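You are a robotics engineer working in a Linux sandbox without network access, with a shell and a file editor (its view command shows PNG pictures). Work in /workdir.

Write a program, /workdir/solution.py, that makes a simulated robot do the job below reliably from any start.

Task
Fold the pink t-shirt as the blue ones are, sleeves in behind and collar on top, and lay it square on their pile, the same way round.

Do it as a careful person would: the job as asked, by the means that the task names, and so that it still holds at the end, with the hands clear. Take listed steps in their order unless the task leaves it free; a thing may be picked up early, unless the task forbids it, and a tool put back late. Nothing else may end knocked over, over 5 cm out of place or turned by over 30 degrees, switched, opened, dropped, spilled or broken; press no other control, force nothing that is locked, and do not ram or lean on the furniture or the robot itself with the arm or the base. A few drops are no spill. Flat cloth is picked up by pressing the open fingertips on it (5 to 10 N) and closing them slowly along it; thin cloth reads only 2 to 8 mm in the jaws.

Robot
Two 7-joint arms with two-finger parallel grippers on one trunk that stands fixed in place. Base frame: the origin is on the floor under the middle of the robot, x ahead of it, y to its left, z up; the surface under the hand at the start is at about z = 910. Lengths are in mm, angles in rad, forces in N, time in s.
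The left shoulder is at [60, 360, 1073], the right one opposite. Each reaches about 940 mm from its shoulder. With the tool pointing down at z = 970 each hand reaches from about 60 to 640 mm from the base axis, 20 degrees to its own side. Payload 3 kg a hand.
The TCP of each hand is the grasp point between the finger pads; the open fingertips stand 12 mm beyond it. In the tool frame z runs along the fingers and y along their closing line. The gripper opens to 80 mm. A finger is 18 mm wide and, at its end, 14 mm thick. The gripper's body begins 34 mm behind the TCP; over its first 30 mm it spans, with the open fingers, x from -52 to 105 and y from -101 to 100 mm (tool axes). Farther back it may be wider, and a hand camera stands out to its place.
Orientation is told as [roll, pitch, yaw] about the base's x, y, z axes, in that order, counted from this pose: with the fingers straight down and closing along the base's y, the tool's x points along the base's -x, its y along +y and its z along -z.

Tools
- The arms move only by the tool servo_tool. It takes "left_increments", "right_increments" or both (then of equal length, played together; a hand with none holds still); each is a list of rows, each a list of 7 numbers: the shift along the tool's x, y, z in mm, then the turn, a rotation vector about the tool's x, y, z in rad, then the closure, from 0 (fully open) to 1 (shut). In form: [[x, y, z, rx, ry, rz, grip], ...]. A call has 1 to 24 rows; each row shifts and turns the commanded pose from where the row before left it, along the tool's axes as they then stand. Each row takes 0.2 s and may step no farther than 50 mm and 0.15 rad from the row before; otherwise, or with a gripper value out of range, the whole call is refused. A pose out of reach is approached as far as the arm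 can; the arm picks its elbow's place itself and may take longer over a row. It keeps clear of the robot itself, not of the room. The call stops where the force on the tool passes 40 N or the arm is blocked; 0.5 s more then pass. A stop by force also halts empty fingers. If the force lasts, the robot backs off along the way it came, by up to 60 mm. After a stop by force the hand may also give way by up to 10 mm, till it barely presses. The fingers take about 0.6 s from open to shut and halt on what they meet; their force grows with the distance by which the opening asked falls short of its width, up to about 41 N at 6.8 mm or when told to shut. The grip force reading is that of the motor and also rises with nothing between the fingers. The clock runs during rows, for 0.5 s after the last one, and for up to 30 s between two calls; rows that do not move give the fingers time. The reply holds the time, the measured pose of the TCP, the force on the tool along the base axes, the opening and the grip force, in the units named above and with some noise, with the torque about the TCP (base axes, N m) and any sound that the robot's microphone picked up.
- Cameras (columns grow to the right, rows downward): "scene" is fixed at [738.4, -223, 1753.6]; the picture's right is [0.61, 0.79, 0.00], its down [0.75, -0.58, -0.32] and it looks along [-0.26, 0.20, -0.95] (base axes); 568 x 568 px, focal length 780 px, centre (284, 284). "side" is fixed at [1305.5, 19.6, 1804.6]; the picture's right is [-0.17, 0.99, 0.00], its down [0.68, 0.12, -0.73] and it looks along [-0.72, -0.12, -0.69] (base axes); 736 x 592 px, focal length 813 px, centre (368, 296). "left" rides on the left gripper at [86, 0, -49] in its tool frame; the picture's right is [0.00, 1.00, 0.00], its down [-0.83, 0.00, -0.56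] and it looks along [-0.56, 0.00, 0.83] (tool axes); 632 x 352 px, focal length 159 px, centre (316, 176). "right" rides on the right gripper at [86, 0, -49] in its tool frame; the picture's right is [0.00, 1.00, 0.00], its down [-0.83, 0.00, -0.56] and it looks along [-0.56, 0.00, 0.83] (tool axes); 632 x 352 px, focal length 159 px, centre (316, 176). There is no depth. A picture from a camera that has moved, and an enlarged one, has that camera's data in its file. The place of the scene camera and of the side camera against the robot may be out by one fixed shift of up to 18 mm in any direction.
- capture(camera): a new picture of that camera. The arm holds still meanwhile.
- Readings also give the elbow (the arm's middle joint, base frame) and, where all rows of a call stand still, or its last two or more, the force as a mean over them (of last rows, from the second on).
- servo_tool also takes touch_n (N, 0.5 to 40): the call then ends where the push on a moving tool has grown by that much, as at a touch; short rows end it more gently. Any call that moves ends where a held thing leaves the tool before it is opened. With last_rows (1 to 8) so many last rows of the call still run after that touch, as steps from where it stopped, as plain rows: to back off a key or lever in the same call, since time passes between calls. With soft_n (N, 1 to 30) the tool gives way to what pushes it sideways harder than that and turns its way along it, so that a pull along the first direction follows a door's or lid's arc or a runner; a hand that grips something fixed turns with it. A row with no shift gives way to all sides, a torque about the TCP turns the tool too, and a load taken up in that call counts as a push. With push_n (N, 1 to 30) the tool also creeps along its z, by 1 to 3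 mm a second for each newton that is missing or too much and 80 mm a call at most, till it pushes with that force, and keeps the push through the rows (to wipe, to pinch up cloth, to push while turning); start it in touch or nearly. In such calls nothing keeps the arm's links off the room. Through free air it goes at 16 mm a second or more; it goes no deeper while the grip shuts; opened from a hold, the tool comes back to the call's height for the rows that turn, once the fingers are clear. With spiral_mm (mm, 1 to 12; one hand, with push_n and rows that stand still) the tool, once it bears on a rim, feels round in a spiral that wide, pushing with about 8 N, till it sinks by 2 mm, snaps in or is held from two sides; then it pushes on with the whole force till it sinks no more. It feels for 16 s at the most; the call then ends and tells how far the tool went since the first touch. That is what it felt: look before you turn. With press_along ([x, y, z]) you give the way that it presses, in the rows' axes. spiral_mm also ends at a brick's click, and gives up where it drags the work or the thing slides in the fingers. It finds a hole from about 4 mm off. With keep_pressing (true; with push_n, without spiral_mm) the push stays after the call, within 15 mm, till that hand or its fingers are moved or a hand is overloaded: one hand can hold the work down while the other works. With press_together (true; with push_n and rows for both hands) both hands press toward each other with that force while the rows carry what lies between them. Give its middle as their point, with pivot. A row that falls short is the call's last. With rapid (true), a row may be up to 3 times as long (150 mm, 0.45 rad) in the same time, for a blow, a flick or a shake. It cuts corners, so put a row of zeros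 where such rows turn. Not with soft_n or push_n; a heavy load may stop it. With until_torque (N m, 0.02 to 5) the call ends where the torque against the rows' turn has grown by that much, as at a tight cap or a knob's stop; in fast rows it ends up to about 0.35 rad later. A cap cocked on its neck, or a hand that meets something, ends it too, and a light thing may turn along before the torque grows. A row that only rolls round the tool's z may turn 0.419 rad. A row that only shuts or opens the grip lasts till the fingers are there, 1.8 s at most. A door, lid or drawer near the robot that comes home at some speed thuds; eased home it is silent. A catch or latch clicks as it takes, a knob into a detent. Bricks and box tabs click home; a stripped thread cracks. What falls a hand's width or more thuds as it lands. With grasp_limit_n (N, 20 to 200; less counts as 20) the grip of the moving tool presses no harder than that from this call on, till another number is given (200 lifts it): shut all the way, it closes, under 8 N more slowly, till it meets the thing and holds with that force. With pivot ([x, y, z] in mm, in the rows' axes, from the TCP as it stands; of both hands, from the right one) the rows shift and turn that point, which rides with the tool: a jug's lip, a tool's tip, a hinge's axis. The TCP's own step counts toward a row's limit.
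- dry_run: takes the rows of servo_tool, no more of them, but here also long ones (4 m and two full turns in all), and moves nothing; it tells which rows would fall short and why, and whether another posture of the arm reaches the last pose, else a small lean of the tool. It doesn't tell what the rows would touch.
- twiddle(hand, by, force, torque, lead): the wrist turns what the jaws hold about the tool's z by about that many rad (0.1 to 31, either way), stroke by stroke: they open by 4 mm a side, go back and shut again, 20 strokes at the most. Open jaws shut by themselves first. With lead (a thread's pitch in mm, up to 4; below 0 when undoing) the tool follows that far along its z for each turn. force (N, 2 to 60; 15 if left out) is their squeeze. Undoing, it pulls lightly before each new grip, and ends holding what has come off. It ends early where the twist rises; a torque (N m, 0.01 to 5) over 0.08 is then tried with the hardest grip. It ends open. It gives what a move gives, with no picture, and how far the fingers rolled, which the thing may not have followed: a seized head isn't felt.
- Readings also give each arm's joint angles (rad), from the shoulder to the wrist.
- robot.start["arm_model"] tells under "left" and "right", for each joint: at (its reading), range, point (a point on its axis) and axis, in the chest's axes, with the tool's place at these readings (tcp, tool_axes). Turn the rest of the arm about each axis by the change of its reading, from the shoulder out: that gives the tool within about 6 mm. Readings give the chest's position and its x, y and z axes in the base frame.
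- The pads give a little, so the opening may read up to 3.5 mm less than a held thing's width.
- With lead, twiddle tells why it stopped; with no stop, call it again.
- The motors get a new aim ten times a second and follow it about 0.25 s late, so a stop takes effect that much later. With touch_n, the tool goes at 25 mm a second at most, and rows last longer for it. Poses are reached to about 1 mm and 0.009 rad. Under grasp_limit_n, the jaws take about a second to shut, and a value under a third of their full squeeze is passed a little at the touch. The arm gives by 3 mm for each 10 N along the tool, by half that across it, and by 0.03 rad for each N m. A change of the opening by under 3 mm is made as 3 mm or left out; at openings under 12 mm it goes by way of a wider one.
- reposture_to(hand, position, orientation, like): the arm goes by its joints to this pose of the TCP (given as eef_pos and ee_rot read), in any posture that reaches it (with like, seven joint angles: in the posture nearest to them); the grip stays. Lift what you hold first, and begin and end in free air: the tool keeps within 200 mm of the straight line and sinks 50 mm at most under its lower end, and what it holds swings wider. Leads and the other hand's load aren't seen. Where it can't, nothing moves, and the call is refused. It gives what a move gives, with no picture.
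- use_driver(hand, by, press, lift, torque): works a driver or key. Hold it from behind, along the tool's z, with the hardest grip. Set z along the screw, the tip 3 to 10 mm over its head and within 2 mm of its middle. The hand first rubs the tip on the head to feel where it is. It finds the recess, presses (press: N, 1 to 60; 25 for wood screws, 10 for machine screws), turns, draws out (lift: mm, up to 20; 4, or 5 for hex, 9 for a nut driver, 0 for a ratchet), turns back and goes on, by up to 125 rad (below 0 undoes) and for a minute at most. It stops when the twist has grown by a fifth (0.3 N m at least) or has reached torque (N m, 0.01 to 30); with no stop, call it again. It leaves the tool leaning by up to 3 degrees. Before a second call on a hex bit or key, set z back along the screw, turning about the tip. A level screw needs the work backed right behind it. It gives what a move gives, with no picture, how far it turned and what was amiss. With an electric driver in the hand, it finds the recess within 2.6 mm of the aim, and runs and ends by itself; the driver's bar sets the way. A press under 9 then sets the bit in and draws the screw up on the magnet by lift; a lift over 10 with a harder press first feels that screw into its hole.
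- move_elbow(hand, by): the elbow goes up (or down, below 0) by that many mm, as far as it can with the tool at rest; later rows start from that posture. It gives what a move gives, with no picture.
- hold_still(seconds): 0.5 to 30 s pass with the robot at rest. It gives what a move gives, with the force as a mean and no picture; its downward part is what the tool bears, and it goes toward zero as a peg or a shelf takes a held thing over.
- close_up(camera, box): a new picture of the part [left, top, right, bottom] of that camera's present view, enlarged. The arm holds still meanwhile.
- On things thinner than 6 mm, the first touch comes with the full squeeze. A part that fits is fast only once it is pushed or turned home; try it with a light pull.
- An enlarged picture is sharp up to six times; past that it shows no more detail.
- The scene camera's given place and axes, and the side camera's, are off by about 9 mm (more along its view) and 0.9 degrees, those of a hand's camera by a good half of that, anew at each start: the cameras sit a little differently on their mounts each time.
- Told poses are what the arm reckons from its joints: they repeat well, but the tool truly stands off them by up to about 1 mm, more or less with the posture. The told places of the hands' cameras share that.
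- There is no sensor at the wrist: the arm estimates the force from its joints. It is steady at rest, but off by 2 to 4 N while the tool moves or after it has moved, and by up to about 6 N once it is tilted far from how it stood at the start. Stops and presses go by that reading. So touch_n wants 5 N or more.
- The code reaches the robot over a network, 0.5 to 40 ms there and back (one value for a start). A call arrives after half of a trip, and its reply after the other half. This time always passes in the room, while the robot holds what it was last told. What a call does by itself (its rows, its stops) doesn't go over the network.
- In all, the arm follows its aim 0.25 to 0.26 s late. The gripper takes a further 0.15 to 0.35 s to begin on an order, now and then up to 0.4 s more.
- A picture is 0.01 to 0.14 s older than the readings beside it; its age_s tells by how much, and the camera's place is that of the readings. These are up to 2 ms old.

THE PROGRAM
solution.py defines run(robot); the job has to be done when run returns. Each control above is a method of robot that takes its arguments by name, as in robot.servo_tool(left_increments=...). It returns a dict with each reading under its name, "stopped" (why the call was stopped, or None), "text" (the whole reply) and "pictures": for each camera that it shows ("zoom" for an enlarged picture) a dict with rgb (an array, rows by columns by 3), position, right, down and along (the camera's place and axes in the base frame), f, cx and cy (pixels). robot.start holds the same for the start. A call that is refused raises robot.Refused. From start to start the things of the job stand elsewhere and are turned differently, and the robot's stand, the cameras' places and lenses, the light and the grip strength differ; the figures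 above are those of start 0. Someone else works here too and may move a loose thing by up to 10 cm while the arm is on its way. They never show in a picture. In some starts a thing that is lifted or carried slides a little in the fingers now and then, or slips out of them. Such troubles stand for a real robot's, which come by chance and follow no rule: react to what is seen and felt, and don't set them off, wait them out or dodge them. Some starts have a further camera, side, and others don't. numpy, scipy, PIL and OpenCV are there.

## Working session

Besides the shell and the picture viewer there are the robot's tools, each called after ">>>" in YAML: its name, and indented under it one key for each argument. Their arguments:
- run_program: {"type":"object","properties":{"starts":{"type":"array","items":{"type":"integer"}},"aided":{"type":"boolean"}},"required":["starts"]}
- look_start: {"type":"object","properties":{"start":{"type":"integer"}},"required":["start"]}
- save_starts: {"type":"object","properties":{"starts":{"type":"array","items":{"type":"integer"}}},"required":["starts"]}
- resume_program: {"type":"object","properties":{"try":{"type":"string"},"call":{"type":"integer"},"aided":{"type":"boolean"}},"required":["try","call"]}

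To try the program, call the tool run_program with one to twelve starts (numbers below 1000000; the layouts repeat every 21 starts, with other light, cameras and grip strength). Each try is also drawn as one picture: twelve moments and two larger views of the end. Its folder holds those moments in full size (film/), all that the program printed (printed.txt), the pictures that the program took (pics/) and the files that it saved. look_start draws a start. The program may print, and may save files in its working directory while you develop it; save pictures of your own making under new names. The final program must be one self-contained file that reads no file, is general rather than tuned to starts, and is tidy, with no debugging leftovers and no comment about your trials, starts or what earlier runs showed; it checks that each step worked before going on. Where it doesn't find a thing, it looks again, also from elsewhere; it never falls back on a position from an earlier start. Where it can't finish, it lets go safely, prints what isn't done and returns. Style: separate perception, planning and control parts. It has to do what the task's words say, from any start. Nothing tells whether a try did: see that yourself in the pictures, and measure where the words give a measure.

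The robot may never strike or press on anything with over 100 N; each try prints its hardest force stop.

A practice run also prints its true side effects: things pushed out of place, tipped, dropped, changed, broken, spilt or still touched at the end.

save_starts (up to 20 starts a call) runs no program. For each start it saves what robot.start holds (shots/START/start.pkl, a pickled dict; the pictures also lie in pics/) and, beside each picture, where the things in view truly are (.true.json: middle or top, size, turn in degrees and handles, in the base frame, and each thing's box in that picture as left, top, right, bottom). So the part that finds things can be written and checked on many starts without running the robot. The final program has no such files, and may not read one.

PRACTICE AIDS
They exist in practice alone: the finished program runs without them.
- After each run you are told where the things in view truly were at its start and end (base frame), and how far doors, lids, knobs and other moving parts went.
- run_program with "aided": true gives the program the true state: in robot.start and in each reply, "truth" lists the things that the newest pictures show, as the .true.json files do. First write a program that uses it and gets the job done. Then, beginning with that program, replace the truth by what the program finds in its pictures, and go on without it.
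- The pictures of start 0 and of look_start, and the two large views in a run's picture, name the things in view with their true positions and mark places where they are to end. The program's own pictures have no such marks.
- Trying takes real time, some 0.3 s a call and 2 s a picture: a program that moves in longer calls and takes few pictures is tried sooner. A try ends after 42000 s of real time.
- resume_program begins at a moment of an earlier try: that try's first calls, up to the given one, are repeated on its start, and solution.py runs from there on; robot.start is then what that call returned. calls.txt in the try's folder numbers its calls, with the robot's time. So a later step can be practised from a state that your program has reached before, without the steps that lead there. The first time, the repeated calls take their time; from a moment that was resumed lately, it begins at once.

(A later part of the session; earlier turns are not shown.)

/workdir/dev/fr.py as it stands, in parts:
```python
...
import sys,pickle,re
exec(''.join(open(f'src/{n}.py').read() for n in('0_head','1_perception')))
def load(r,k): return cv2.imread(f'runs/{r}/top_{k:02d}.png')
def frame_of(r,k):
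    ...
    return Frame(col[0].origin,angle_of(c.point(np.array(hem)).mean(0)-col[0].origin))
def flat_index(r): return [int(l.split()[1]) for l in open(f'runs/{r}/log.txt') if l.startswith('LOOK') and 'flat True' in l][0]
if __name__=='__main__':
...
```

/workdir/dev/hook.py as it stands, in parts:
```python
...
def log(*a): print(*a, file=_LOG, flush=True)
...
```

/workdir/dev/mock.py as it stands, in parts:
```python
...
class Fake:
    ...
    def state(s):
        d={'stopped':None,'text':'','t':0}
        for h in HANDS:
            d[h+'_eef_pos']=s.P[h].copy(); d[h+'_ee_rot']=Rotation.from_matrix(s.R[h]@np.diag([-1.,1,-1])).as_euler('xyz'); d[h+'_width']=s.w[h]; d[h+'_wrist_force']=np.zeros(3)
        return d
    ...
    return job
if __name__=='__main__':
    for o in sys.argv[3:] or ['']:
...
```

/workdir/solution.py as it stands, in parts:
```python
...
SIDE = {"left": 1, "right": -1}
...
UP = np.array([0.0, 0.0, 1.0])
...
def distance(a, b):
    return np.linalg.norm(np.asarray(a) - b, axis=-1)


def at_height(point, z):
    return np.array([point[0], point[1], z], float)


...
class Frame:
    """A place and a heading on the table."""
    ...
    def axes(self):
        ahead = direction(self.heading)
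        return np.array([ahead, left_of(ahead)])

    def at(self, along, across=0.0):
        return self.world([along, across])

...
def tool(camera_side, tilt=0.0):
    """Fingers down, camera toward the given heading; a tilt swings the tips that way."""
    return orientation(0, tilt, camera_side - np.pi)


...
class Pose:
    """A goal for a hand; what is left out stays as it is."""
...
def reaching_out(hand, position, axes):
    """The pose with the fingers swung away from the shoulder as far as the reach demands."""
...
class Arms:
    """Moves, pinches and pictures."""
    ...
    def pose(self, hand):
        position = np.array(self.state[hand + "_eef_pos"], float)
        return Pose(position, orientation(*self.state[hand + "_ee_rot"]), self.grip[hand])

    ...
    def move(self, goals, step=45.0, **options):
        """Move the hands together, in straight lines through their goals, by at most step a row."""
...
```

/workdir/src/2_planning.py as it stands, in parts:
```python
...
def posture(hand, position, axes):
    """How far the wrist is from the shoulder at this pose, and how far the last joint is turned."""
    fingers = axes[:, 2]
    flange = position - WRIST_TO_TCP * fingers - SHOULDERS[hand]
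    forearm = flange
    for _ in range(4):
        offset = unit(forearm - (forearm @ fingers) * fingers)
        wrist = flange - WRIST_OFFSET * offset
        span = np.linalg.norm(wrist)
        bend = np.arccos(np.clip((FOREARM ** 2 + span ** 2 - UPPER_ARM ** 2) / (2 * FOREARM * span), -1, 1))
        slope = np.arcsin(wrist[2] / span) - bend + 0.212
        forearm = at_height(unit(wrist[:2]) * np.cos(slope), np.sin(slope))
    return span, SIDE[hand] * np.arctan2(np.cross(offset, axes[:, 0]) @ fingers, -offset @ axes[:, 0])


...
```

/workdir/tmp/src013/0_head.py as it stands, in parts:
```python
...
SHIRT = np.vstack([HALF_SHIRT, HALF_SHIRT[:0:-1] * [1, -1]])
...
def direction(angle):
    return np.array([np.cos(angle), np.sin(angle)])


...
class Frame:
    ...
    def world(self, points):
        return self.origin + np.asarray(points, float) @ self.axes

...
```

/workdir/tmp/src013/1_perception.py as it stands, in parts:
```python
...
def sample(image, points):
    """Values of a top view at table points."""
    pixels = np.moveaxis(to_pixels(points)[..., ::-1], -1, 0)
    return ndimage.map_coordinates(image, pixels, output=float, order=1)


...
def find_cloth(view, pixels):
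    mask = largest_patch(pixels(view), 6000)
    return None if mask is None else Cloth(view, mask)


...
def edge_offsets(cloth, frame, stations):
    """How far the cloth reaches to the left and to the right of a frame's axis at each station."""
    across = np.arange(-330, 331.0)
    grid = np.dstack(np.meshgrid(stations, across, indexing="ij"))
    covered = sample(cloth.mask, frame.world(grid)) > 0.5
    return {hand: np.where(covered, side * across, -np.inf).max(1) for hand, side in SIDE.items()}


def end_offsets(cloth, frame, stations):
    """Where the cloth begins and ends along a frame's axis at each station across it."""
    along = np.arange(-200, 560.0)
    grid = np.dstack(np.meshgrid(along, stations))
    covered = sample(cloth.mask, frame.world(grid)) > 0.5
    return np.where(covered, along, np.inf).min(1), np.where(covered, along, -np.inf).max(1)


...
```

View /workdir/tmp/a.png

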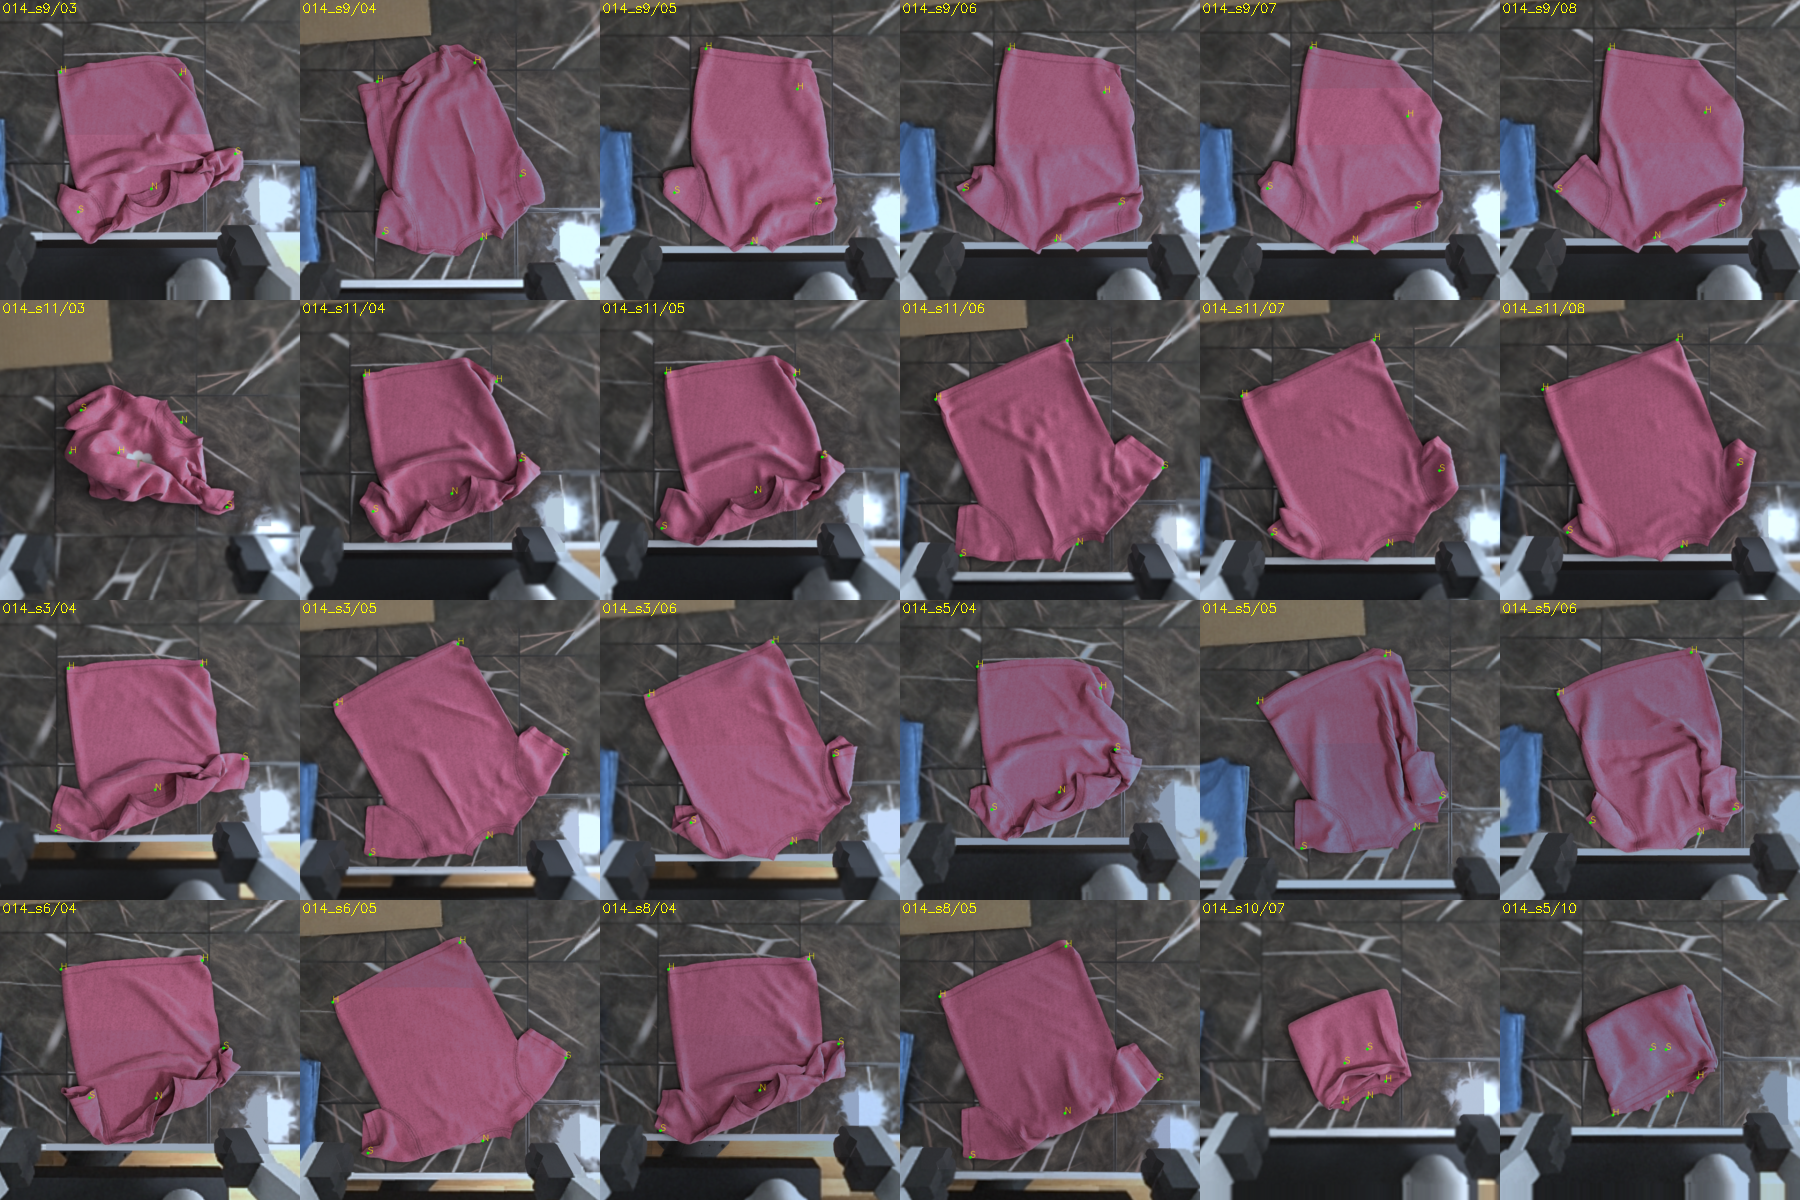

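```bash
cd /workdir
cat > dev/probe.py <<'E'
import re
def run(robot):
    arms=Arms(robot); out=open('log.txt','w')
    k=[701,603,658,691,570,677].index(int([t for t in robot.start['truth'] if 'pink' in t['name']][0]['centre'][0]))
    (x,y),h=[((410,-260),.44),((730,-130),.44),((600,150),0),((330,150),0),((560,300),0),((330,300),0)][k]
    f=Frame(np.array([x,y],float),h); z=1075
    def poses(gap,l,r): return {hand:Pose(at_height(f.at(0,s*gap/2),z),tool(h+s*np.pi/2,-(l if s>0 else r)),.5) for hand,s in SIDE.items()}
    arms.move({hand:reaching_out(hand,p.position+60*UP,p.axes) for hand,p in poses(260,.1,.1).items()},step=45)
    for l,r in((.12,.12),(.25,.0),(.2,.2),(.35,.05),(.3,.3),(.5,.1),(.05,.05)):
        for gap in(170,150,136,120):
            if gap+280*(l+r)<175: continue
            try: arms.move(poses(gap,l,r),step=10)
            except Setback as e: print(l,r,gap,'STOP',file=out); break
            got=np.linalg.norm(arms.pose('left').position-arms.pose('right').position); res=[]
            err=[round(float(distance(arms.pose(a).position,p.position))) for a,p in poses(gap,l,r).items()]
            for name,d in(('dn',-UP),('up',UP),('fw',at_height(f.axes[0],0)),('bk',-at_height(f.axes[0],0)),('in',-at_height(f.axes[1],0))):
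                t=robot.dry_run(left_increments=[[*map(float,arms.pose('left').axes.T@d*45),0,0,0,.5]])['text']; m=re.search(r'short by ([\d.]+)',t)
                res.append(f"{name}{45-float(m[1]):.0f}{'' if 'meet' in t else '*'}" if m else name+'ok')
            print(l,r,gap,round(got),err,*res,np.int_(arms.state['left_wrist_force']),file=out,flush=True)
        arms.move(poses(190,l,r),step=10)
E
cat src/[0-3]_*.py dev/probe.py > solution.py
```

```text
(no output)
```

>>> run_program:
  starts: [0,1,2,3,4,5]
  aided: true

```text
start 0: the program ran to its end; ended at 40 s after 164 calls; force stops 0; side effects: none; picture: runs/015_start0/film.png
truly, at the start (base frame, mm): pink t-shirt middle [701.0, -168.0, 944.0], its own corners (two of the hem, then the upper outer ends) [[637.0, -171.0, 912.0], [693.0, -163.0, 911.0], [741.0, -261.0, 911.0], [653.0, -99.0, 911.0]], the middle of its top edge [791.0, -180.0, 911.0], 20% lying open; folded blue t-shirt middle [497.0, 97.0, 941.0], turned -83.0 degrees; folded blue t-shirt middle [509.0, 106.0, 920.0], turned -86.0 degrees
truly, at the end (base frame, mm): pink t-shirt middle [701.0, -168.0, 944.0], its own corners (two of the hem, then the upper outer ends) [[637.0, -171.0, 912.0], [693.0, -163.0, 911.0], [741.0, -261.0, 911.0], [653.0, -99.0, 911.0]], the middle of its top edge [791.0, -180.0, 911.0], 20% lying open; folded blue t-shirt middle [497.0, 97.0, 941.0], turned -83.0 degrees; folded blue t-shirt middle [509.0, 106.0, 920.0], turned -86.0 degrees

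start 1: the program ran to its end; ended at 37 s after 164 calls; force stops 0; side effects: none; picture: runs/015_start1/film.png
truly, at the start (base frame, mm): pink t-shirt middle [603.0, -62.0, 944.0], its own corners (two of the hem, then the upper outer ends) [[543.0, -40.0, 912.0], [598.0, -54.0, 911.0], [605.0, -163.0, 911.0], [585.0, 20.0, 911.0]], the middle of its top edge [682.0, -107.0, 911.0], 20% lying open; folded blue t-shirt middle [429.0, 201.0, 941.0], turned -96.0 degrees; folded blue t-shirt middle [439.0, 198.0, 920.0], turned -99.0 degrees
truly, at the end (base frame, mm): pink t-shirt middle [603.0, -62.0, 944.0], its own corners (two of the hem, then the upper outer ends) [[543.0, -40.0, 912.0], [598.0, -54.0, 911.0], [605.0, -163.0, 911.0], [585.0, 20.0, 911.0]], the middle of its top edge [682.0, -107.0, 911.0], 20% lying open; scrap cardboard sheet middle [950.0, 50.0, 912.0], turned 94.0 degrees; folded blue t-shirt middle [429.0, 201.0, 941.0], turned -96.0 degrees; folded blue t-shirt middle [439.0, 198.0, 920.0], turned -99.0 degrees

start 2: the program ran to its end; ended at 42 s after 164 calls; force stops 0; side effects: none; picture: runs/015_start2/film.png
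truly, at the start (base frame, mm): pink t-shirt middle [658.0, -101.0, 944.0], its own corners (two of the hem, then the upper outer ends) [[595.0, -93.0, 912.0], [651.0, -94.0, 911.0], [682.0, -199.0, 911.0], [622.0, -25.0, 911.0]], the middle of its top edge [745.0, -128.0, 911.0], 20% lying open; folded blue t-shirt middle [424.0, 166.0, 941.0], turned -88.0 degrees; folded blue t-shirt middle [434.0, 171.0, 920.0], turned -91.0 degrees
truly, at the end (base frame, mm): pink t-shirt middle [658.0, -101.0, 944.0], its own corners (two of the hem, then the upper outer ends) [[595.0, -93.0, 912.0], [651.0, -94.0, 911.0], [682.0, -199.0, 911.0], [622.0, -25.0, 911.0]], the middle of its top edge [745.0, -128.0, 911.0], 20% lying open; folded blue t-shirt middle [424.0, 166.0, 941.0], turned -88.0 degrees; folded blue t-shirt middle [434.0, 171.0, 920.0], turned -91.0 degrees; scrap cardboard sheet middle [950.0, 0.0, 912.0], turned 94.0 degrees

start 3: the program ran to its end; ended at 36 s after 164 calls; force stops 0; side effects: none; picture: runs/015_start3/film.png
truly, at the start (base frame, mm): pink t-shirt middle [691.0, -59.0, 944.0], its own corners (two of the hem, then the upper outer ends) [[628.0, -65.0, 912.0], [683.0, -54.0, 911.0], [737.0, -149.0, 911.0], [640.0, 8.0, 911.0]], the middle of its top edge [782.0, -66.0, 911.0], 20% lying open; folded blue t-shirt middle [461.0, 197.0, 941.0], turned -88.0 degrees; folded blue t-shirt middle [471.0, 202.0, 920.0], turned -91.0 degrees
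truly, at the end (base frame, mm): pink t-shirt middle [691.0, -59.0, 944.0], its own corners (two of the hem, then the upper outer ends) [[628.0, -65.0, 912.0], [683.0, -54.0, 911.0], [737.0, -149.0, 911.0], [640.0, 8.0, 911.0]], the middle of its top edge [782.0, -66.0, 911.0], 20% lying open; folded blue t-shirt middle [461.0, 197.0, 941.0], turned -88.0 degrees; folded blue t-shirt middle [471.0, 202.0, 920.0], turned -91.0 degrees

start 4: the program ran to its end; ended at 45 s after 164 calls; force stops 0; side effects: none; picture: runs/015_start4/film.png
truly, at the start (base frame, mm): pink t-shirt middle [570.0, -149.0, 944.0], its own corners (two of the hem, then the upper outer ends) [[507.0, -141.0, 912.0], [563.0, -142.0, 911.0], [594.0, -247.0, 911.0], [534.0, -73.0, 911.0]], the middle of its top edge [657.0, -176.0, 911.0], 20% lying open; folded blue t-shirt middle [501.0, 103.0, 941.0], turned -87.0 degrees; folded blue t-shirt middle [512.0, 108.0, 920.0], turned -90.0 degrees
truly, at the end (base frame, mm): pink t-shirt middle [570.0, -149.0, 944.0], its own corners (two of the hem, then the upper outer ends) [[507.0, -141.0, 912.0], [563.0, -142.0, 911.0], [594.0, -247.0, 911.0], [534.0, -73.0, 911.0]], the middle of its top edge [657.0, -176.0, 911.0], 20% lying open; folded blue t-shirt middle [501.0, 103.0, 941.0], turned -87.0 degrees; folded blue t-shirt middle [512.0, 108.0, 920.0], turned -90.0 degrees

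start 5: the program ran to its end; ended at 38 s after 164 calls; force stops 0; side effects: none; picture: runs/015_start5/film.png
truly, at the start (base frame, mm): pink t-shirt middle [677.0, -55.0, 944.0], its own corners (two of the hem, then the upper outer ends) [[613.0, -61.0, 912.0], [668.0, -50.0, 911.0], [722.0, -145.0, 911.0], [625.0, 12.0, 911.0]], the middle of its top edge [767.0, -61.0, 911.0], 21% lying open; folded blue t-shirt middle [435.0, 192.0, 941.0], turned -87.0 degrees; folded blue t-shirt middle [446.0, 198.0, 920.0], turned -89.0 degrees
truly, at the end (base frame, mm): pink t-shirt middle [677.0, -55.0, 944.0], its own corners (two of the hem, then the upper outer ends) [[613.0, -61.0, 912.0], [668.0, -50.0, 911.0], [722.0, -145.0, 911.0], [625.0, 12.0, 911.0]], the middle of its top edge [767.0, -61.0, 911.0], 21% lying open; folded blue t-shirt middle [435.0, 192.0, 941.0], turned -87.0 degrees; folded blue t-shirt middle [446.0, 198.0, 920.0], turned -89.0 degrees
```

```bash
cd /workdir; for s in 0 1 2 3 4 5; do echo s$s; cut -d'[' -f1,2 runs/015_start$s/log.txt; done
```

```text
s0
0.12 0.12 170 170 [1, 1] dnok upok fwok bkok in31 
0.12 0.12 150 150 [1, 0] dnok upok fwok bkok in11 
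0.12 0.12 136 136 [1, 0] dnok up0 fwok bk0 in0 
0.12 0.12 120 122 [1, 0] dnok up18 fwok bk1 in1 
0.25 0.0 170 170 [1, 1] dnok upok fwok bkok inok 
0.25 0.0 150 149 [1, 1] dnok upok fwok bkok in37 
0.25 0.0 136 136 [1, 1] dnok upok fwok bkok in25 
0.25 0.0 120 121 [1, 0] dnok upok fwok bk14 in14 
0.2 0.2 170 169 [1, 1] dnok upok fwok bkok inok 
0.2 0.2 150 150 [0, 1] dnok upok fwok bkok inok 
0.2 0.2 136 136 [1, 0] dnok upok fwok bkok in39 
0.2 0.2 120 120 [1, 1] dnok upok fwok bkok in27 
0.35 0.05 170 171 [1, 1] dnok upok fwok bkok inok 
0.35 0.05 150 149 [1, 1] dnok upok fwok bkok inok 
0.35 0.05 136 135 [1, 0] dnok upok fwok bkok inok 
0.35 0.05 120 121 [1, 0] dnok upok fwok bkok inok 
0.3 0.3 170 170 [1, 1] dnok upok fwok bkok inok 
0.3 0.3 150 150 [1, 1] dnok upok fwok bkok inok 
0.3 0.3 136 137 [1, 1] dnok upok fwok bkok inok 
0.3 0.3 120 119 [0, 1] dnok upok fwok bkok inok 
0.5 0.1 170 170 [1, 1] dnok upok fwok bkok inok 
0.5 0.1 150 150 [0, 1] dnok upok fwok bkok inok 
0.5 0.1 136 135 [1, 1] dnok upok fwok bkok inok 
0.5 0.1 120 120 [0, 1] dnok upok fwok bkok inok 
0.05 0.05 170 171 [1, 1] dnok upok fwok bkok in20 
0.05 0.05 150 149 [1, 1] dnok upok fwok bk4 in4 
s1
0.12 0.12 170 170 [1, 1] dnok upok fwok bkok inok 
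0.12 0.12 150 151 [1, 1] dnok upok fwok bkok in28 
0.12 0.12 136 136 [1, 1] dnok upok fwok bk30 in15 
0.12 0.12 120 120 [1, 1] dnok up4 fwok bk0 in0 
0.25 0.0 170 171 [1, 1] dnok upok fwok bkok inok 
0.25 0.0 150 149 [1, 1] dnok upok fwok bkok in37 
0.25 0.0 136 136 [0, 1] dnok upok fwok bkok in24 
0.25 0.0 120 120 [1, 0] dnok up35 fwok bk8 in10 
0.2 0.2 170 170 [1, 1] dnok upok fwok bkok inok 
0.2 0.2 150 151 [1, 1] dnok upok fwok bkok inok 
0.2 0.2 136 136 [1, 0] dnok upok fwok bkok inok 
0.2 0.2 120 119 [1, 1] dnok upok fwok bkok in31 
0.35 0.05 170 171 [1, 1] dnok upok fwok bkok inok 
0.35 0.05 150 150 [1, 1] dnok upok fwok bkok inok 
0.35 0.05 136 135 [1, 1] dnok upok fwok bkok inok 
0.35 0.05 120 120 [1, 1] dnok upok fwok bkok in38 
0.3 0.3 170 170 [1, 1] dnok upok fwok bkok inok 
0.3 0.3 150 150 [1, 0] dnok upok fwok bkok inok 
0.3 0.3 136 136 [1, 1] dnok upok fwok bkok inok 
0.3 0.3 120 120 [1, 1] dnok upok fwok bkok inok 
0.5 0.1 170 170 [2, 1] dnok upok fwok bkok inok 
0.5 0.1 150 149 [1, 2] dnok upok fwok bkok inok 
0.5 0.1 136 137 [1, 1] dnok upok fwok bkok inok 
0.5 0.1 120 119 [2, 1] dnok upok fwok bkok inok 
0.05 0.05 170 170 [1, 0] dnok upok fwok bkok in21 
0.05 0.05 150 151 [0, 1] dnok up13 fw39* bk0 in0 
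s2
0.12 0.12 170 171 [1, 1] dnok upok fwok bkok inok 
0.12 0.12 150 150 [1, 1] dnok upok fwok bkok inok 
0.12 0.12 136 136 [1, 1] dnok upok fwok bkok inok 
0.12 0.12 120 120 [1, 1] dnok upok fwok bkok inok 
0.25 0.0 170 171 [1, 1] dnok upok fwok bkok inok 
0.25 0.0 150 149 [1, 1] dnok upok fwok bkok inok 
0.25 0.0 136 136 [1, 1] dnok upok fwok bkok inok 
0.25 0.0 120 121 [1, 1] dnok upok fwok bkok inok 
0.2 0.2 170 170 [1, 1] dnok upok fwok bkok inok 
0.2 0.2 150 150 [0, 1] dnok upok fwok bkok inok 
0.2 0.2 136 136 [0, 1] dnok upok fwok bkok inok 
0.2 0.2 120 120 [1, 1] dnok upok fwok bkok inok 
0.35 0.05 170 171 [0, 1] dnok upok fwok bkok inok 
0.35 0.05 150 149 [0, 1] dnok upok fwok bkok inok 
0.35 0.05 136 136 [0, 0] dnok upok fwok bkok inok 
0.35 0.05 120 121 [1, 1] dnok upok fwok bkok inok 
0.3 0.3 170 169 [1, 1] dnok upok fwok bkok inok 
0.3 0.3 150 150 [0, 1] dnok upok fwok bkok inok 
0.3 0.3 136 136 [1, 2] dnok upok fwok bkok inok 
0.3 0.3 120 120 [1, 1] dnok upok fwok bkok inok 
0.5 0.1 170 170 [1, 1] dnok upok fwok bkok inok 
0.5 0.1 150 150 [1, 1] dnok upok fwok bkok inok 
0.5 0.1 136 135 [1, 1] dnok upok fwok bkok inok 
0.5 0.1 120 121 [1, 1] dnok upok fwok bkok inok 
0.05 0.05 170 169 [1, 1] dnok upok fwok bkok inok 
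0.05 0.05 150 151 [1, 1] dnok upok fwok bkok inok 
s3
0.12 0.12 170 170 [0, 1] dnok upok fwok bkok inok 
0.12 0.12 150 151 [1, 1] dnok upok fwok bkok inok 
0.12 0.12 136 136 [1, 1] dnok upok fwok bkok inok 
0.12 0.12 120 119 [1, 1] dnok upok fwok bkok inok 
0.25 0.0 170 169 [1, 2] dnok upok fwok bkok inok 
0.25 0.0 150 150 [1, 1] dnok upok fwok bkok inok 
0.25 0.0 136 136 [1, 0] dnok upok fwok bkok inok 
0.25 0.0 120 121 [1, 1] dnok upok fwok bkok inok 
0.2 0.2 170 170 [1, 1] dnok upok fwok bkok inok 
0.2 0.2 150 150 [1, 0] dnok upok fwok bkok inok 
0.2 0.2 136 136 [1, 0] dnok upok fwok bkok inok 
0.2 0.2 120 120 [1, 0] dnok upok fwok bkok inok 
0.35 0.05 170 169 [0, 1] dnok upok fwok bkok inok 
0.35 0.05 150 150 [1, 0] dnok upok fwok bkok inok 
0.35 0.05 136 136 [1, 0] dnok upok fwok bkok inok 
0.35 0.05 120 119 [1, 1] dnok upok fwok bkok inok 
0.3 0.3 170 170 [0, 1] dnok upok fwok bkok inok 
0.3 0.3 150 150 [1, 0] dnok upok fwok bkok inok 
0.3 0.3 136 136 [1, 1] dnok upok fwok bkok inok 
0.3 0.3 120 120 [0, 2] dnok upok fwok bkok inok 
0.5 0.1 170 170 [1, 0] dnok upok fwok bkok inok 
0.5 0.1 150 150 [1, 1] dnok upok fwok bkok inok 
0.5 0.1 136 136 [0, 1] dnok upok fwok bkok inok 
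0.5 0.1 120 121 [1, 1] dnok upok fwok bkok inok 
0.05 0.05 170 169 [2, 0] dnok upok fwok bkok inok 
0.05 0.05 150 151 [1, 1] dnok upok fwok bkok inok 
s4
0.12 0.12 170 172 [1, 1] dnok upok fwok bkok inok 
0.12 0.12 150 151 [0, 1] dnok upok fwok bkok inok 
0.12 0.12 136 135 [0, 1] dnok upok fwok bkok inok 
0.12 0.12 120 120 [1, 1] dnok upok fwok bkok inok 
0.25 0.0 170 169 [1, 2] dnok upok fwok bkok inok 
0.25 0.0 150 149 [1, 2] dnok upok fwok bkok inok 
0.25 0.0 136 137 [1, 1] dnok upok fwok bkok inok 
0.25 0.0 120 127 [1, 7] dnok upok fwok bkok inok 
0.2 0.2 170 170 [1, 0] dnok upok fwok bkok inok 
0.2 0.2 150 150 [1, 1] dnok upok fwok bkok inok 
0.2 0.2 136 136 [1, 1] dnok upok fwok bkok inok 
0.2 0.2 120 121 [0, 1] dnok upok fwok bkok inok 
0.35 0.05 170 170 [1, 1] dnok upok fwok bkok inok 
0.35 0.05 150 151 [1, 1] dnok upok fwok bkok inok 
0.35 0.05 136 136 [1, 0] dnok upok fwok bkok inok 
0.35 0.05 120 119 [1, 1] dnok upok fwok bkok inok 
0.3 0.3 170 171 [1, 1] dnok upok fwok bkok inok 
0.3 0.3 150 150 [1, 1] dnok upok fwok bkok inok 
0.3 0.3 136 136 [1, 1] dnok upok fwok bkok inok 
0.3 0.3 120 120 [1, 1] dnok upok fwok bkok inok 
0.5 0.1 170 171 [1, 2] dnok upok fwok bkok inok 
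0.5 0.1 150 149 [1, 2] dnok upok fwok bkok inok 
0.5 0.1 136 137 [1, 1] dnok upok fwok bkok inok 
0.5 0.1 120 119 [0, 1] dnok upok fwok bkok inok 
0.05 0.05 170 170 [0, 1] dnok upok fwok bkok inok 
0.05 0.05 150 151 [1, 1] dnok upok fwok bkok inok 
s5
0.12 0.12 170 170 [1, 1] dnok upok fwok bkok inok 
0.12 0.12 150 151 [1, 1] dnok upok fwok bkok inok 
0.12 0.12 136 136 [1, 0] dnok upok fwok bkok inok 
0.12 0.12 120 120 [1, 1] dnok upok fwok bkok inok 
0.25 0.0 170 170 [1, 1] dnok upok fwok bkok inok 
0.25 0.0 150 150 [1, 1] dnok upok fwok bkok inok 
0.25 0.0 136 136 [1, 1] dnok upok fwok bkok inok 
0.25 0.0 120 120 [0, 1] dnok upok fwok bkok inok 
0.2 0.2 170 170 [1, 0] dnok upok fwok bkok inok 
0.2 0.2 150 149 [1, 0] dnok upok fwok bkok inok 
0.2 0.2 136 136 [1, 1] dnok upok fwok bkok inok 
0.2 0.2 120 120 [1, 1] dnok upok fwok bkok inok 
0.35 0.05 170 170 [0, 1] dnok upok fwok bkok inok 
0.35 0.05 150 150 [0, 0] dnok upok fwok bkok inok 
0.35 0.05 136 136 [0, 1] dnok upok fwok bkok inok 
0.35 0.05 120 120 [1, 1] dnok upok fwok bkok inok 
0.3 0.3 170 170 [0, 0] dnok upok fwok bkok inok 
0.3 0.3 150 150 [0, 0] dnok upok fwok bkok inok 
0.3 0.3 136 136 [1, 1] dnok upok fwok bkok inok 
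0.3 0.3 120 120 [1, 1] dnok upok fwok bkok inok 
0.5 0.1 170 170 [1, 1] dnok upok fwok bkok inok 
0.5 0.1 150 150 [1, 0] dnok upok fwok bkok inok 
0.5 0.1 136 137 [1, 1] dnok upok fwok bkok inok 
0.5 0.1 120 119 [1, 1] dnok upok fwok bkok inok 
0.05 0.05 170 169 [0, 1] dnok upok fwok bkok inok 
0.05 0.05 150 150 [0, 0] dnok upok fwok bkok inok 
```

```bash
cd /workdir
cat > tmp/fit.py <<'E'
exec(''.join(open(f'src/{n}.py').read() for n in('0_head','1_perception')))
import glob,pickle,time
PARTS = {"neck": [(0, 0), (-3, 25), (-9, 48)], "shoulder": [(6, 75), (19, 100), (33, 130), (45, 155)],
         "side": [(v, 160) for v in range(200, 381, 30)], "corner": [(400, 159), (420, 150), (424, 130)],
         "hem": [(425, u) for u in (20, 60, 100)]}
def fit_shirt(cloth):
    depth = cv2.distanceTransform(1 - cloth.mask, cv2.DIST_L2, 5) - cv2.distanceTransform(cloth.mask, cv2.DIST_L2, 5)
    marks = np.array([(along, side * across) for points in PARTS.values() for along, across in points for side in (1, -1)], float)
    body = np.dstack(np.meshgrid(np.arange(-20, 440, 20), np.arange(-250, 251, 20))).reshape(-1, 2)
    inside = np.array([cv2.pointPolygonTest(SHIRT.astype(np.float32), tuple(map(float, p)), False) > 0 for p in body])
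    frames = [Frame(cloth.centre - 212 * direction(h), h) for h in np.arange(-np.pi, np.pi, 0.1)]
    first = max(frames, key=lambda f: sample(cloth.mask, f.world(body[inside])).sum())
    def misfit(g): return sample(depth, Frame(g[:2], g[2] / 200).world(marks))
    g = least_squares(misfit, [*first.origin, 200 * first.heading], loss="cauchy", f_scale=6, diff_step=None, x_scale=1).x
    r = iter(misfit(g).reshape(-1, 2))
    return Frame(g[:2], g[2] / 200), {n: np.array([next(r) for _ in p]) for n, p in PARTS.items()}
if __name__=='__main__':
  for r in sorted(glob.glob('runs/01[34]_start*')):
    for l in open(r+'/log.txt'):
        if l.startswith('LOOK'):
            w=l.split(); k=int(w[1])
            if int(w[5])>110000:
                c=find_cloth(cv2.imread(f'{r}/top_{k:02d}.png')[...,::-1].astype('f4'),pink_pixels); f,res=fit_shirt(c)
                print(r[5:].replace('_start','s'),k,int(w[5])//1000,w[7][0]+w[9][0]+w[11][0],f'{f.heading:.2f}',*[f"{n[:2]}"+','.join(str(int(v[np.abs(v[:,j]).argmax(),j])) for j in(0,1)) for n,v in res.items()])
            if 'flat True' in l: break
E
python3 tmp/fit.py
```

```text
013s0 4 113 FFF 0.15 ne71,92 sh46,86 si5,-8 co26,6 he7,3
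013s0 5 112 FFF -1.15 ne96,58 sh87,27 si-22,16 co18,31 he7,24
013s0 6 116 FTF 0.27 ne68,87 sh48,77 si8,1 co-3,10 he2,6
013s0 7 131 FTF 0.47 ne68,52 sh55,28 si1,2 co-1,17 he2,3
013s0 8 126 FTF 0.56 ne61,54 sh47,25 si7,2 co5,17 he1,1
013s10 4 133 FTF 0.46 ne38,22 sh33,-9 si3,4 co1,4 he1,6
013s10 5 140 TTF 0.41 ne7,7 sh-5,-4 si1,1 co2,9 he-1,-2
013s10 6 143 TTF 0.38 ne5,7 sh-11,-5 si-2,-3 co2,6 he-2,-2
013s10 7 141 TTT 0.43 ne10,9 sh-6,-5 si5,5 co2,14 he-3,-2
013s11 4 115 FTF 0.19 ne75,93 sh55,82 si4,7 co4,8 he1,7
013s11 5 142 TTT 0.42 ne9,9 sh-6,-7 si1,2 co3,5 he-4,-3
013s18 5 134 TTF 0.40 ne18,27 sh11,-2 si12,17 co16,29 he8,8
013s18 6 133 TFF 0.53 ne14,17 sh6,-6 si4,22 co16,38 he5,10
013s18 7 140 TTT 0.48 ne5,5 sh13,-13 si-2,4 co2,7 he-3,7
013s2 4 121 FTF 0.40 ne47,49 sh34,32 si5,9 co6,18 he4,6
013s2 5 140 TFF 0.43 ne9,10 sh-9,-8 si1,1 co3,22 he-2,-3
013s2 6 142 TTT 0.35 ne-4,3 sh-13,-11 si-5,-3 co-3,-2 he-1,2
013s3 4 119 FFF 0.18 ne66,88 sh37,78 si6,3 co32,4 he9,-2
013s3 5 110 FFF 0.25 ne76,93 sh57,79 si4,5 co29,4 he15,-3
013s3 6 119 FTF 0.22 ne64,83 sh37,71 si3,-2 co-3,4 he1,3
013s3 7 145 TTT 0.46 ne12,7 sh10,-10 si4,4 co6,4 he-1,2
013s5 4 141 TTT 0.39 ne6,6 sh-8,-7 si2,-3 co2,6 he-5,-8
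013s6 4 115 FTF 0.25 ne68,85 sh50,76 si8,-9 co20,12 he6,9
013s6 5 140 TTT 0.44 ne11,11 sh-7,5 si5,2 co20,-2 he13,-2
013s8 5 144 FTF 0.46 ne20,10 sh11,-7 si-3,-2 co5,17 he-1,-2
013s8 6 144 TTT 0.41 ne6,6 sh-9,-7 si3,3 co8,6 he-1,-1
013s9 4 123 TTF 0.48 ne3,9 sh-3,22 si19,22 co18,30 he-1,11
013s9 5 127 TFF 0.50 ne10,12 sh-3,17 si8,30 co6,29 he3,13
013s9 6 124 TTF 0.36 ne7,11 sh10,-9 si28,18 co25,18 he-1,12
013s9 7 141 TTT 0.35 ne7,9 sh-10,-12 si2,5 co5,22 he-5,-5
014s0 4 114 FTF 0.05 ne76,98 sh43,92 si7,-23 co4,10 he2,2
014s0 5 142 TTT 0.48 ne10,13 sh-7,7 si5,4 co-3,11 he-1,5
014s1 3 128 FTF 0.58 ne53,34 sh44,-4 si6,9 co6,8 he-1,6
014s1 4 143 TTT 0.37 ne7,8 sh-10,-11 si3,1 co3,4 he-2,-3
014s10 4 147 TTT 0.33 ne10,11 sh-13,-4 si4,2 co4,8 he-3,2
014s11 5 110 FTF 0.11 ne70,93 sh48,84 si13,38 co6,39 he2,10
014s11 6 144 TFF 0.41 ne10,10 sh-7,3 si6,10 co7,3 he1,1
014s11 7 140 TFF 0.42 ne5,7 sh2,-9 si2,3 co-2,-2 he5,1
014s11 8 140 TFF 0.37 ne5,5 sh-4,-7 si-2,2 co-4,3 he-2,3
014s18 4 110 FTF 2.82 ne-6,23 sh49,17 si107,19 co129,3 he101,26
014s18 5 145 TTT 0.45 ne10,11 sh-5,-3 si2,-1 co3,11 he1,4
014s2 4 112 TTF 0.03 ne64,89 sh33,86 si9,8 co3,13 he1,5
014s2 5 144 TTT 0.46 ne8,8 sh-6,-10 si1,6 co-7,7 he-4,3
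014s3 4 114 FTF 0.05 ne75,98 sh46,94 si11,-16 co6,17 he2,6
014s3 5 143 TFF 0.49 ne9,10 sh4,-10 si5,6 co-2,11 he-2,6
014s3 6 136 TTF 0.43 ne5,7 sh5,-4 si4,7 co-4,6 he-2,6
014s3 7 143 TTT 0.48 ne9,9 sh-6,-3 si5,4 co2,10 he-3,8
014s4 5 139 TTT 0.33 ne10,11 sh5,-4 si18,3 co22,8 he7,-3
014s5 5 115 TFF 0.23 ne15,3 sh6,-4 si40,12 co46,18 he37,18
014s5 6 118 TTF 0.26 ne22,25 sh20,17 si22,7 co25,15 he19,15
014s5 7 143 TTT 0.39 ne10,10 sh-8,-5 si-1,-1 co3,9 he-2,-1
014s6 4 113 FTF 0.13 ne43,76 sh29,84 si5,-11 co1,12 he1,11
014s6 5 146 FTF 0.46 ne28,5 sh17,-12 si-2,-1 co2,3 he-2,2
014s6 6 144 TTT 0.56 ne5,5 sh-7,-8 si3,14 co-3,17 he0,1
014s8 4 114 FTF -1.12 ne82,41 sh95,-19 si-35,-7 co39,18 he-14,26
014s8 5 133 FTF 0.39 ne53,57 sh34,39 si7,2 co5,5 he3,-1
014s8 6 145 TTT 0.37 ne5,5 sh-11,-2 si12,2 co13,6 he2,1
014s9 4 120 TFF 0.44 ne17,16 sh11,11 si46,6 co49,20 he17,11
014s9 5 119 FFF -0.16 ne-12,7 sh7,2 si9,63 co21,70 he22,27
014s9 6 123 FFF -0.19 ne14,30 sh9,16 si20,46 co13,59 he13,14
014s9 7 124 FFF -0.14 ne20,20 sh2,17 si10,47 co3,70 he7,45
014s9 8 124 FFF -0.14 ne20,20 sh3,18 si15,50 co7,74 he8,46
```

```bash
cd /workdir && cat > tmp/t5.py <<'E'
exec(open('tmp/fit.py').read().split("if __name__")[0])
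A=[];B=[];C=[]
U=[0,25,40,50,60,75,100,130,155,180,210]
for r in sorted(glob.glob('runs/01[34]_start*')):
    for l in open(r+'/log.txt'):
        if l.startswith('LOOK') and 'flat True' in l:
            k=int(l.split()[1]); c=find_cloth(cv2.imread(f'{r}/top_{k:02d}.png')[...,::-1].astype('f4'),pink_pixels); f,res=fit_shirt(c)
            for s in(1,-1):
                a,b=end_offsets(c,f,s*np.array(U,float)); A.append(a); B.append(b)
            e=edge_offsets(c,f,np.arange(60,430,20.)); C+=[e['left'],e['right']]
print(U); print(np.median(A,0)); print(np.median(B,0)); print(dict(zip(range(60,430,20),np.median(C,0).tolist())))
E
python3 tmp/t5.py
```

```text
[0, 25, 40, 50, 60, 75, 100, 130, 155, 180, 210]
[ 9.   4.  -1.5 -7.   0.   8.  18.  29.  38.  52.  73.5]
[426.  426.  426.  425.  425.  425.  424.  420.5 404.  174.  153. ]
{60: 191.0, 80: 216.0, 100: 234.0, 120: 229.0, 140: 216.0, 160: 205.0, 180: 163.5, 200: 160.0, 220: 160.0, 240: 160.0, 260: 159.0, 280: 159.0, 300: 159.0, 320: 158.0, 340: 158.0, 360: 158.0, 380: 157.0, 400: 156.0, 420: 139.5}
```

```bash
cd /workdir && for s in 0 1 2 8 9 10 18; do grep -B2 -A1 "lay_from_hem/carry" runs/014_start$s/log.txt | head -4 | cut -c1-135 | sed 's/ w=[0-9]*//'; echo; done; grep -h -B3 "held thing" runs/014_start{9,11,6}/log.txt | cut -c1-230
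```

```text
59[take/pinch] t=102.8  |l [689, -150, 925] F[1, -2, 7] 2.9 |r [703, -408, 925] F[-2, 2, 6] 3.2 
60[lift/carry] t=105.8  |l [563, -86, 1395] F[1, -4, 0] 2.8 |r [689, -338, 1395] F[-1, 4, -1] 3.2 
61[lay_from_hem/carry] t=107.5  |l [490, -120, 1053] F[1, -6, 2] 2.9 |r [615, -377, 1052] F[-3, 6, 3] 3.2 
62[lay_from_hem/carry] t=109.5  |l [681, -26, 930] F[3, -6, 1] 2.9 |r [803, -285, 927] F[-3, 6, 1] 3.2 

46[take/pinch] t=76.8  |l [590, 111, 925] F[2, -1, 7] 3.0 |r [733, -122, 925] F[-2, 1, 7] 3.6 
47[lift/carry] t=79.7  |l [554, 36, 1396] F[2, -2, 1] 3.0 |r [665, -227, 1398] F[1, 4, -1] 3.6 
48[lay_from_hem/carry] t=81.5  |l [478, 3, 1054] F[1, -3, 2] 3.0 |r [592, -258, 1054] F[-2, 3, 3] 3.6 
49[lay_from_hem/carry] t=83.2  |l [673, 87, 932] F[0, -3, 1] 3.0 |r [783, -177, 930] F[-2, 5, 1] 3.6 

55[take/pinch] t=98.2  |l [655, -59, 924] F[-2, -3, 7] 5.1 |r [660, -319, 926] F[1, 1, 7] 4.8 
56[lift/carry] t=101.2  |l [525, -4, 1395] F[1, -6, 0] 3.0 |r [636, -264, 1397] F[-3, 2, 0] 4.8 
57[lay_from_hem/carry] t=103.0  |l [453, -37, 1054] F[0, -5, 2] 3.0 |r [564, -298, 1052] F[-4, 3, 1] 4.8 
58[lay_from_hem/carry] t=104.8  |l [647, 48, 930] F[1, -7, 1] 3.0 |r [757, -216, 933] F[-3, 4, 0] 4.8 

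55[take/pinch] t=101.4  |l [679, -109, 925] F[-1, -3, 8] 5.0 |r [702, -378, 926] F[1, 2, 7] 5.0 
56[lift/carry] t=104.3  |l [567, -53, 1394] F[1, -4, -1] 2.8 |r [691, -310, 1398] F[1, 2, 1] 3.7 
57[lay_from_hem/carry] t=106.1  |l [491, -90, 1055] F[0, -4, -1] 3.1 |r [619, -346, 1052] F[-2, 3, 4] 3.7 
58[lay_from_hem/carry] t=107.8  |l [683, 4, 931] F[2, -5, -1] 3.1 |r [806, -256, 929] F[-1, 3, 1] 3.7 

42[take/pinch] t=76.3  |l [622, -25, 925] F[-1, -6, 8] 2.6 |r [635, -262, 927] F[-2, 1, 8] 4.1 
43[lift/carry] t=79.2  |l [529, 7, 1396] F[4, -10, -3] 2.6 |r [638, -253, 1398] F[-2, 7, -4] 4.1 
44[lay_from_hem/carry] t=81.0  |l [450, -25, 1056] F[1, -12, -2] 2.6 |r [564, -289, 1054] F[-4, 9, 0] 4.1 
45[lay_from_hem/carry] t=82.8  |l [645, 57, 932] F[4, -13, -2] 2.6 |r [756, -206, 931] F[-6, 8, -3] 4.1 

47[take/pinch] t=78.4  |l [635, 32, 926] F[-1, 0, 6] 3.1 |r [644, -225, 925] F[0, 3, 5] 3.8 
48[lift/carry] t=81.1  |l [527, 87, 1394] F[2, -5, 0] 3.1 |r [637, -174, 1396] F[-4, 6, -1] 3.8 
49[lay_from_hem/carry] t=83.0  |l [456, 56, 1050] F[3, -5, -1] 3.1 |r [567, -207, 1048] F[-2, 9, -2] 3.8 
50[lay_from_hem/carry] t=84.7  |l [644, 136, 933] F[2, -6, 1] 3.1 |r [756, -127, 935] F[-4, 5, -2] 3.8 

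54[take/pinch] t=93.7  |l [727, -74, 925] F[0, -3, 6] 3.1 |r [736, -349, 925] F[3, 0, 8] 3.7 
55[lift/carry] t=96.7  |l [612, -6, 1395] F[2, -2, -1] 3.1 |r [736, -261, 1398] F[3, 1, -1] 3.7 
56[lay_from_hem/carry] t=98.3  |l [538, -41, 1054] F[0, -1, 2] 3.1 |r [663, -294, 1053] F[0, 1, 2] 3.7 
57[lay_from_hem/carry] t=100.1  |l [730, 55, 932] F[2, -3, 0] 3.1 |r [852, -206, 929] F[-1, 2, 1] 3.7 

31[take/hover] t=36.2 w=910  |l [721, -76, 1002] F[2, 0, 0] 48.0 |r [553, -236, 1001] F[1, -2, 1] 47.7 
32[take/pinch] t=37.3 w=940  |l [730, -71, 930] F[2, 1, 1] 48.0 |r [559, -231, 930] F[1, 1, 2] 47.7 
33[take/pinch] t=38.4 w=985  |l [730, -70, 926] F[1, -1, 6] 48.0 |r [558, -231, 929] F[-1, 0, 6] 47.7 
34[take/pinch] t=45.4 w=1433 stopped in row 7 (right hand): the held thing left the tool; the commanded pose is now the measured one |l [731, -70, 926] F[0, -2, 1] 4.2 |r [558, -230, 929] F[0, -1, 3] 10.8 ['stopped in row 7 (right
```

```bash
cd /workdir && grep -H "stretched" runs/01[34]_start*/log.txt | cut -c6-300; grep "would meet" runs/014_start6/log.txt | cut -c1-330; sed -n 1,3p runs/014_start6/calls.txt | cut -c1-200
```

```text
014_start0/log.txt:95[flip_edge/release] t=156.8 w=4349  |l [520, -300, 937] F[0, 0, 0] 31.8 |r [429, -521, 1250] F[1, 0, 0] 79.8 ['left hand out of reach, approached as far as the arm can: row 6 (row 6: the arm is stretched; short by 9.0 mm and 0.0 rad)']
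014_start4/log.txt:72[flip_edge/release] t=115.5 w=3461  |l [597, -239, 940] F[0, 2, 1] 32.1 |r [429, -519, 1250] F[0, 0, -1] 79.5 ['left hand out of reach, approached as far as the arm can: row 7 (row 7: the arm is stretched; short by 30.0 mm and 0.0 rad)']
014_start4/log.txt:88[flip_edge/release] t=144.9 w=4000  |l [521, -298, 940] F[0, -1, 1] 31.6 |r [430, -520, 1250] F[0, 0, 0] 79.9 ['left hand out of reach, approached as far as the arm can: row 7 (row 7: the arm is stretched; short by 45.0 mm and 0.0 rad)']
014_start8/log.txt:109[flip_edge/release] t=180.2 w=4735  |l [533, -286, 962] F[0, 0, 0] 31.9 |r [432, -520, 1253] F[0, 0, 0] 80.0 ['left hand out of reach, approached as far as the arm can: row 7 (row 7: the arm is stretched; short by 23.0 mm and 0.0 rad)']
116[take/pinch] t=202.8 w=4759  |l [720, -2, 958] F[2, -2, 0] 48.4 |r [788, -122, 930] F[-1, -1, 0] 48.0 ['left hand out of reach, approached as far as the arm can: row 2 (row 2: the arm would meet the other arm; short by 29.0 mm and 0.0 rad)']
119[fold_in_half/carry] t=208.8 w=4841  |l [656, -45, 1023] F[1, 0, -1] 2.3 |r [716, -168, 1028] F[0, 0, 0] 6.2 ['left hand out of reach, approached as far as the arm can: row 6 (row 6: the arm would meet the other arm; short by 13.0 mm and 0.0 rad)']
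1 1.8 s servo_tool
2 1.8 s capture
3 1.9 s capture
```

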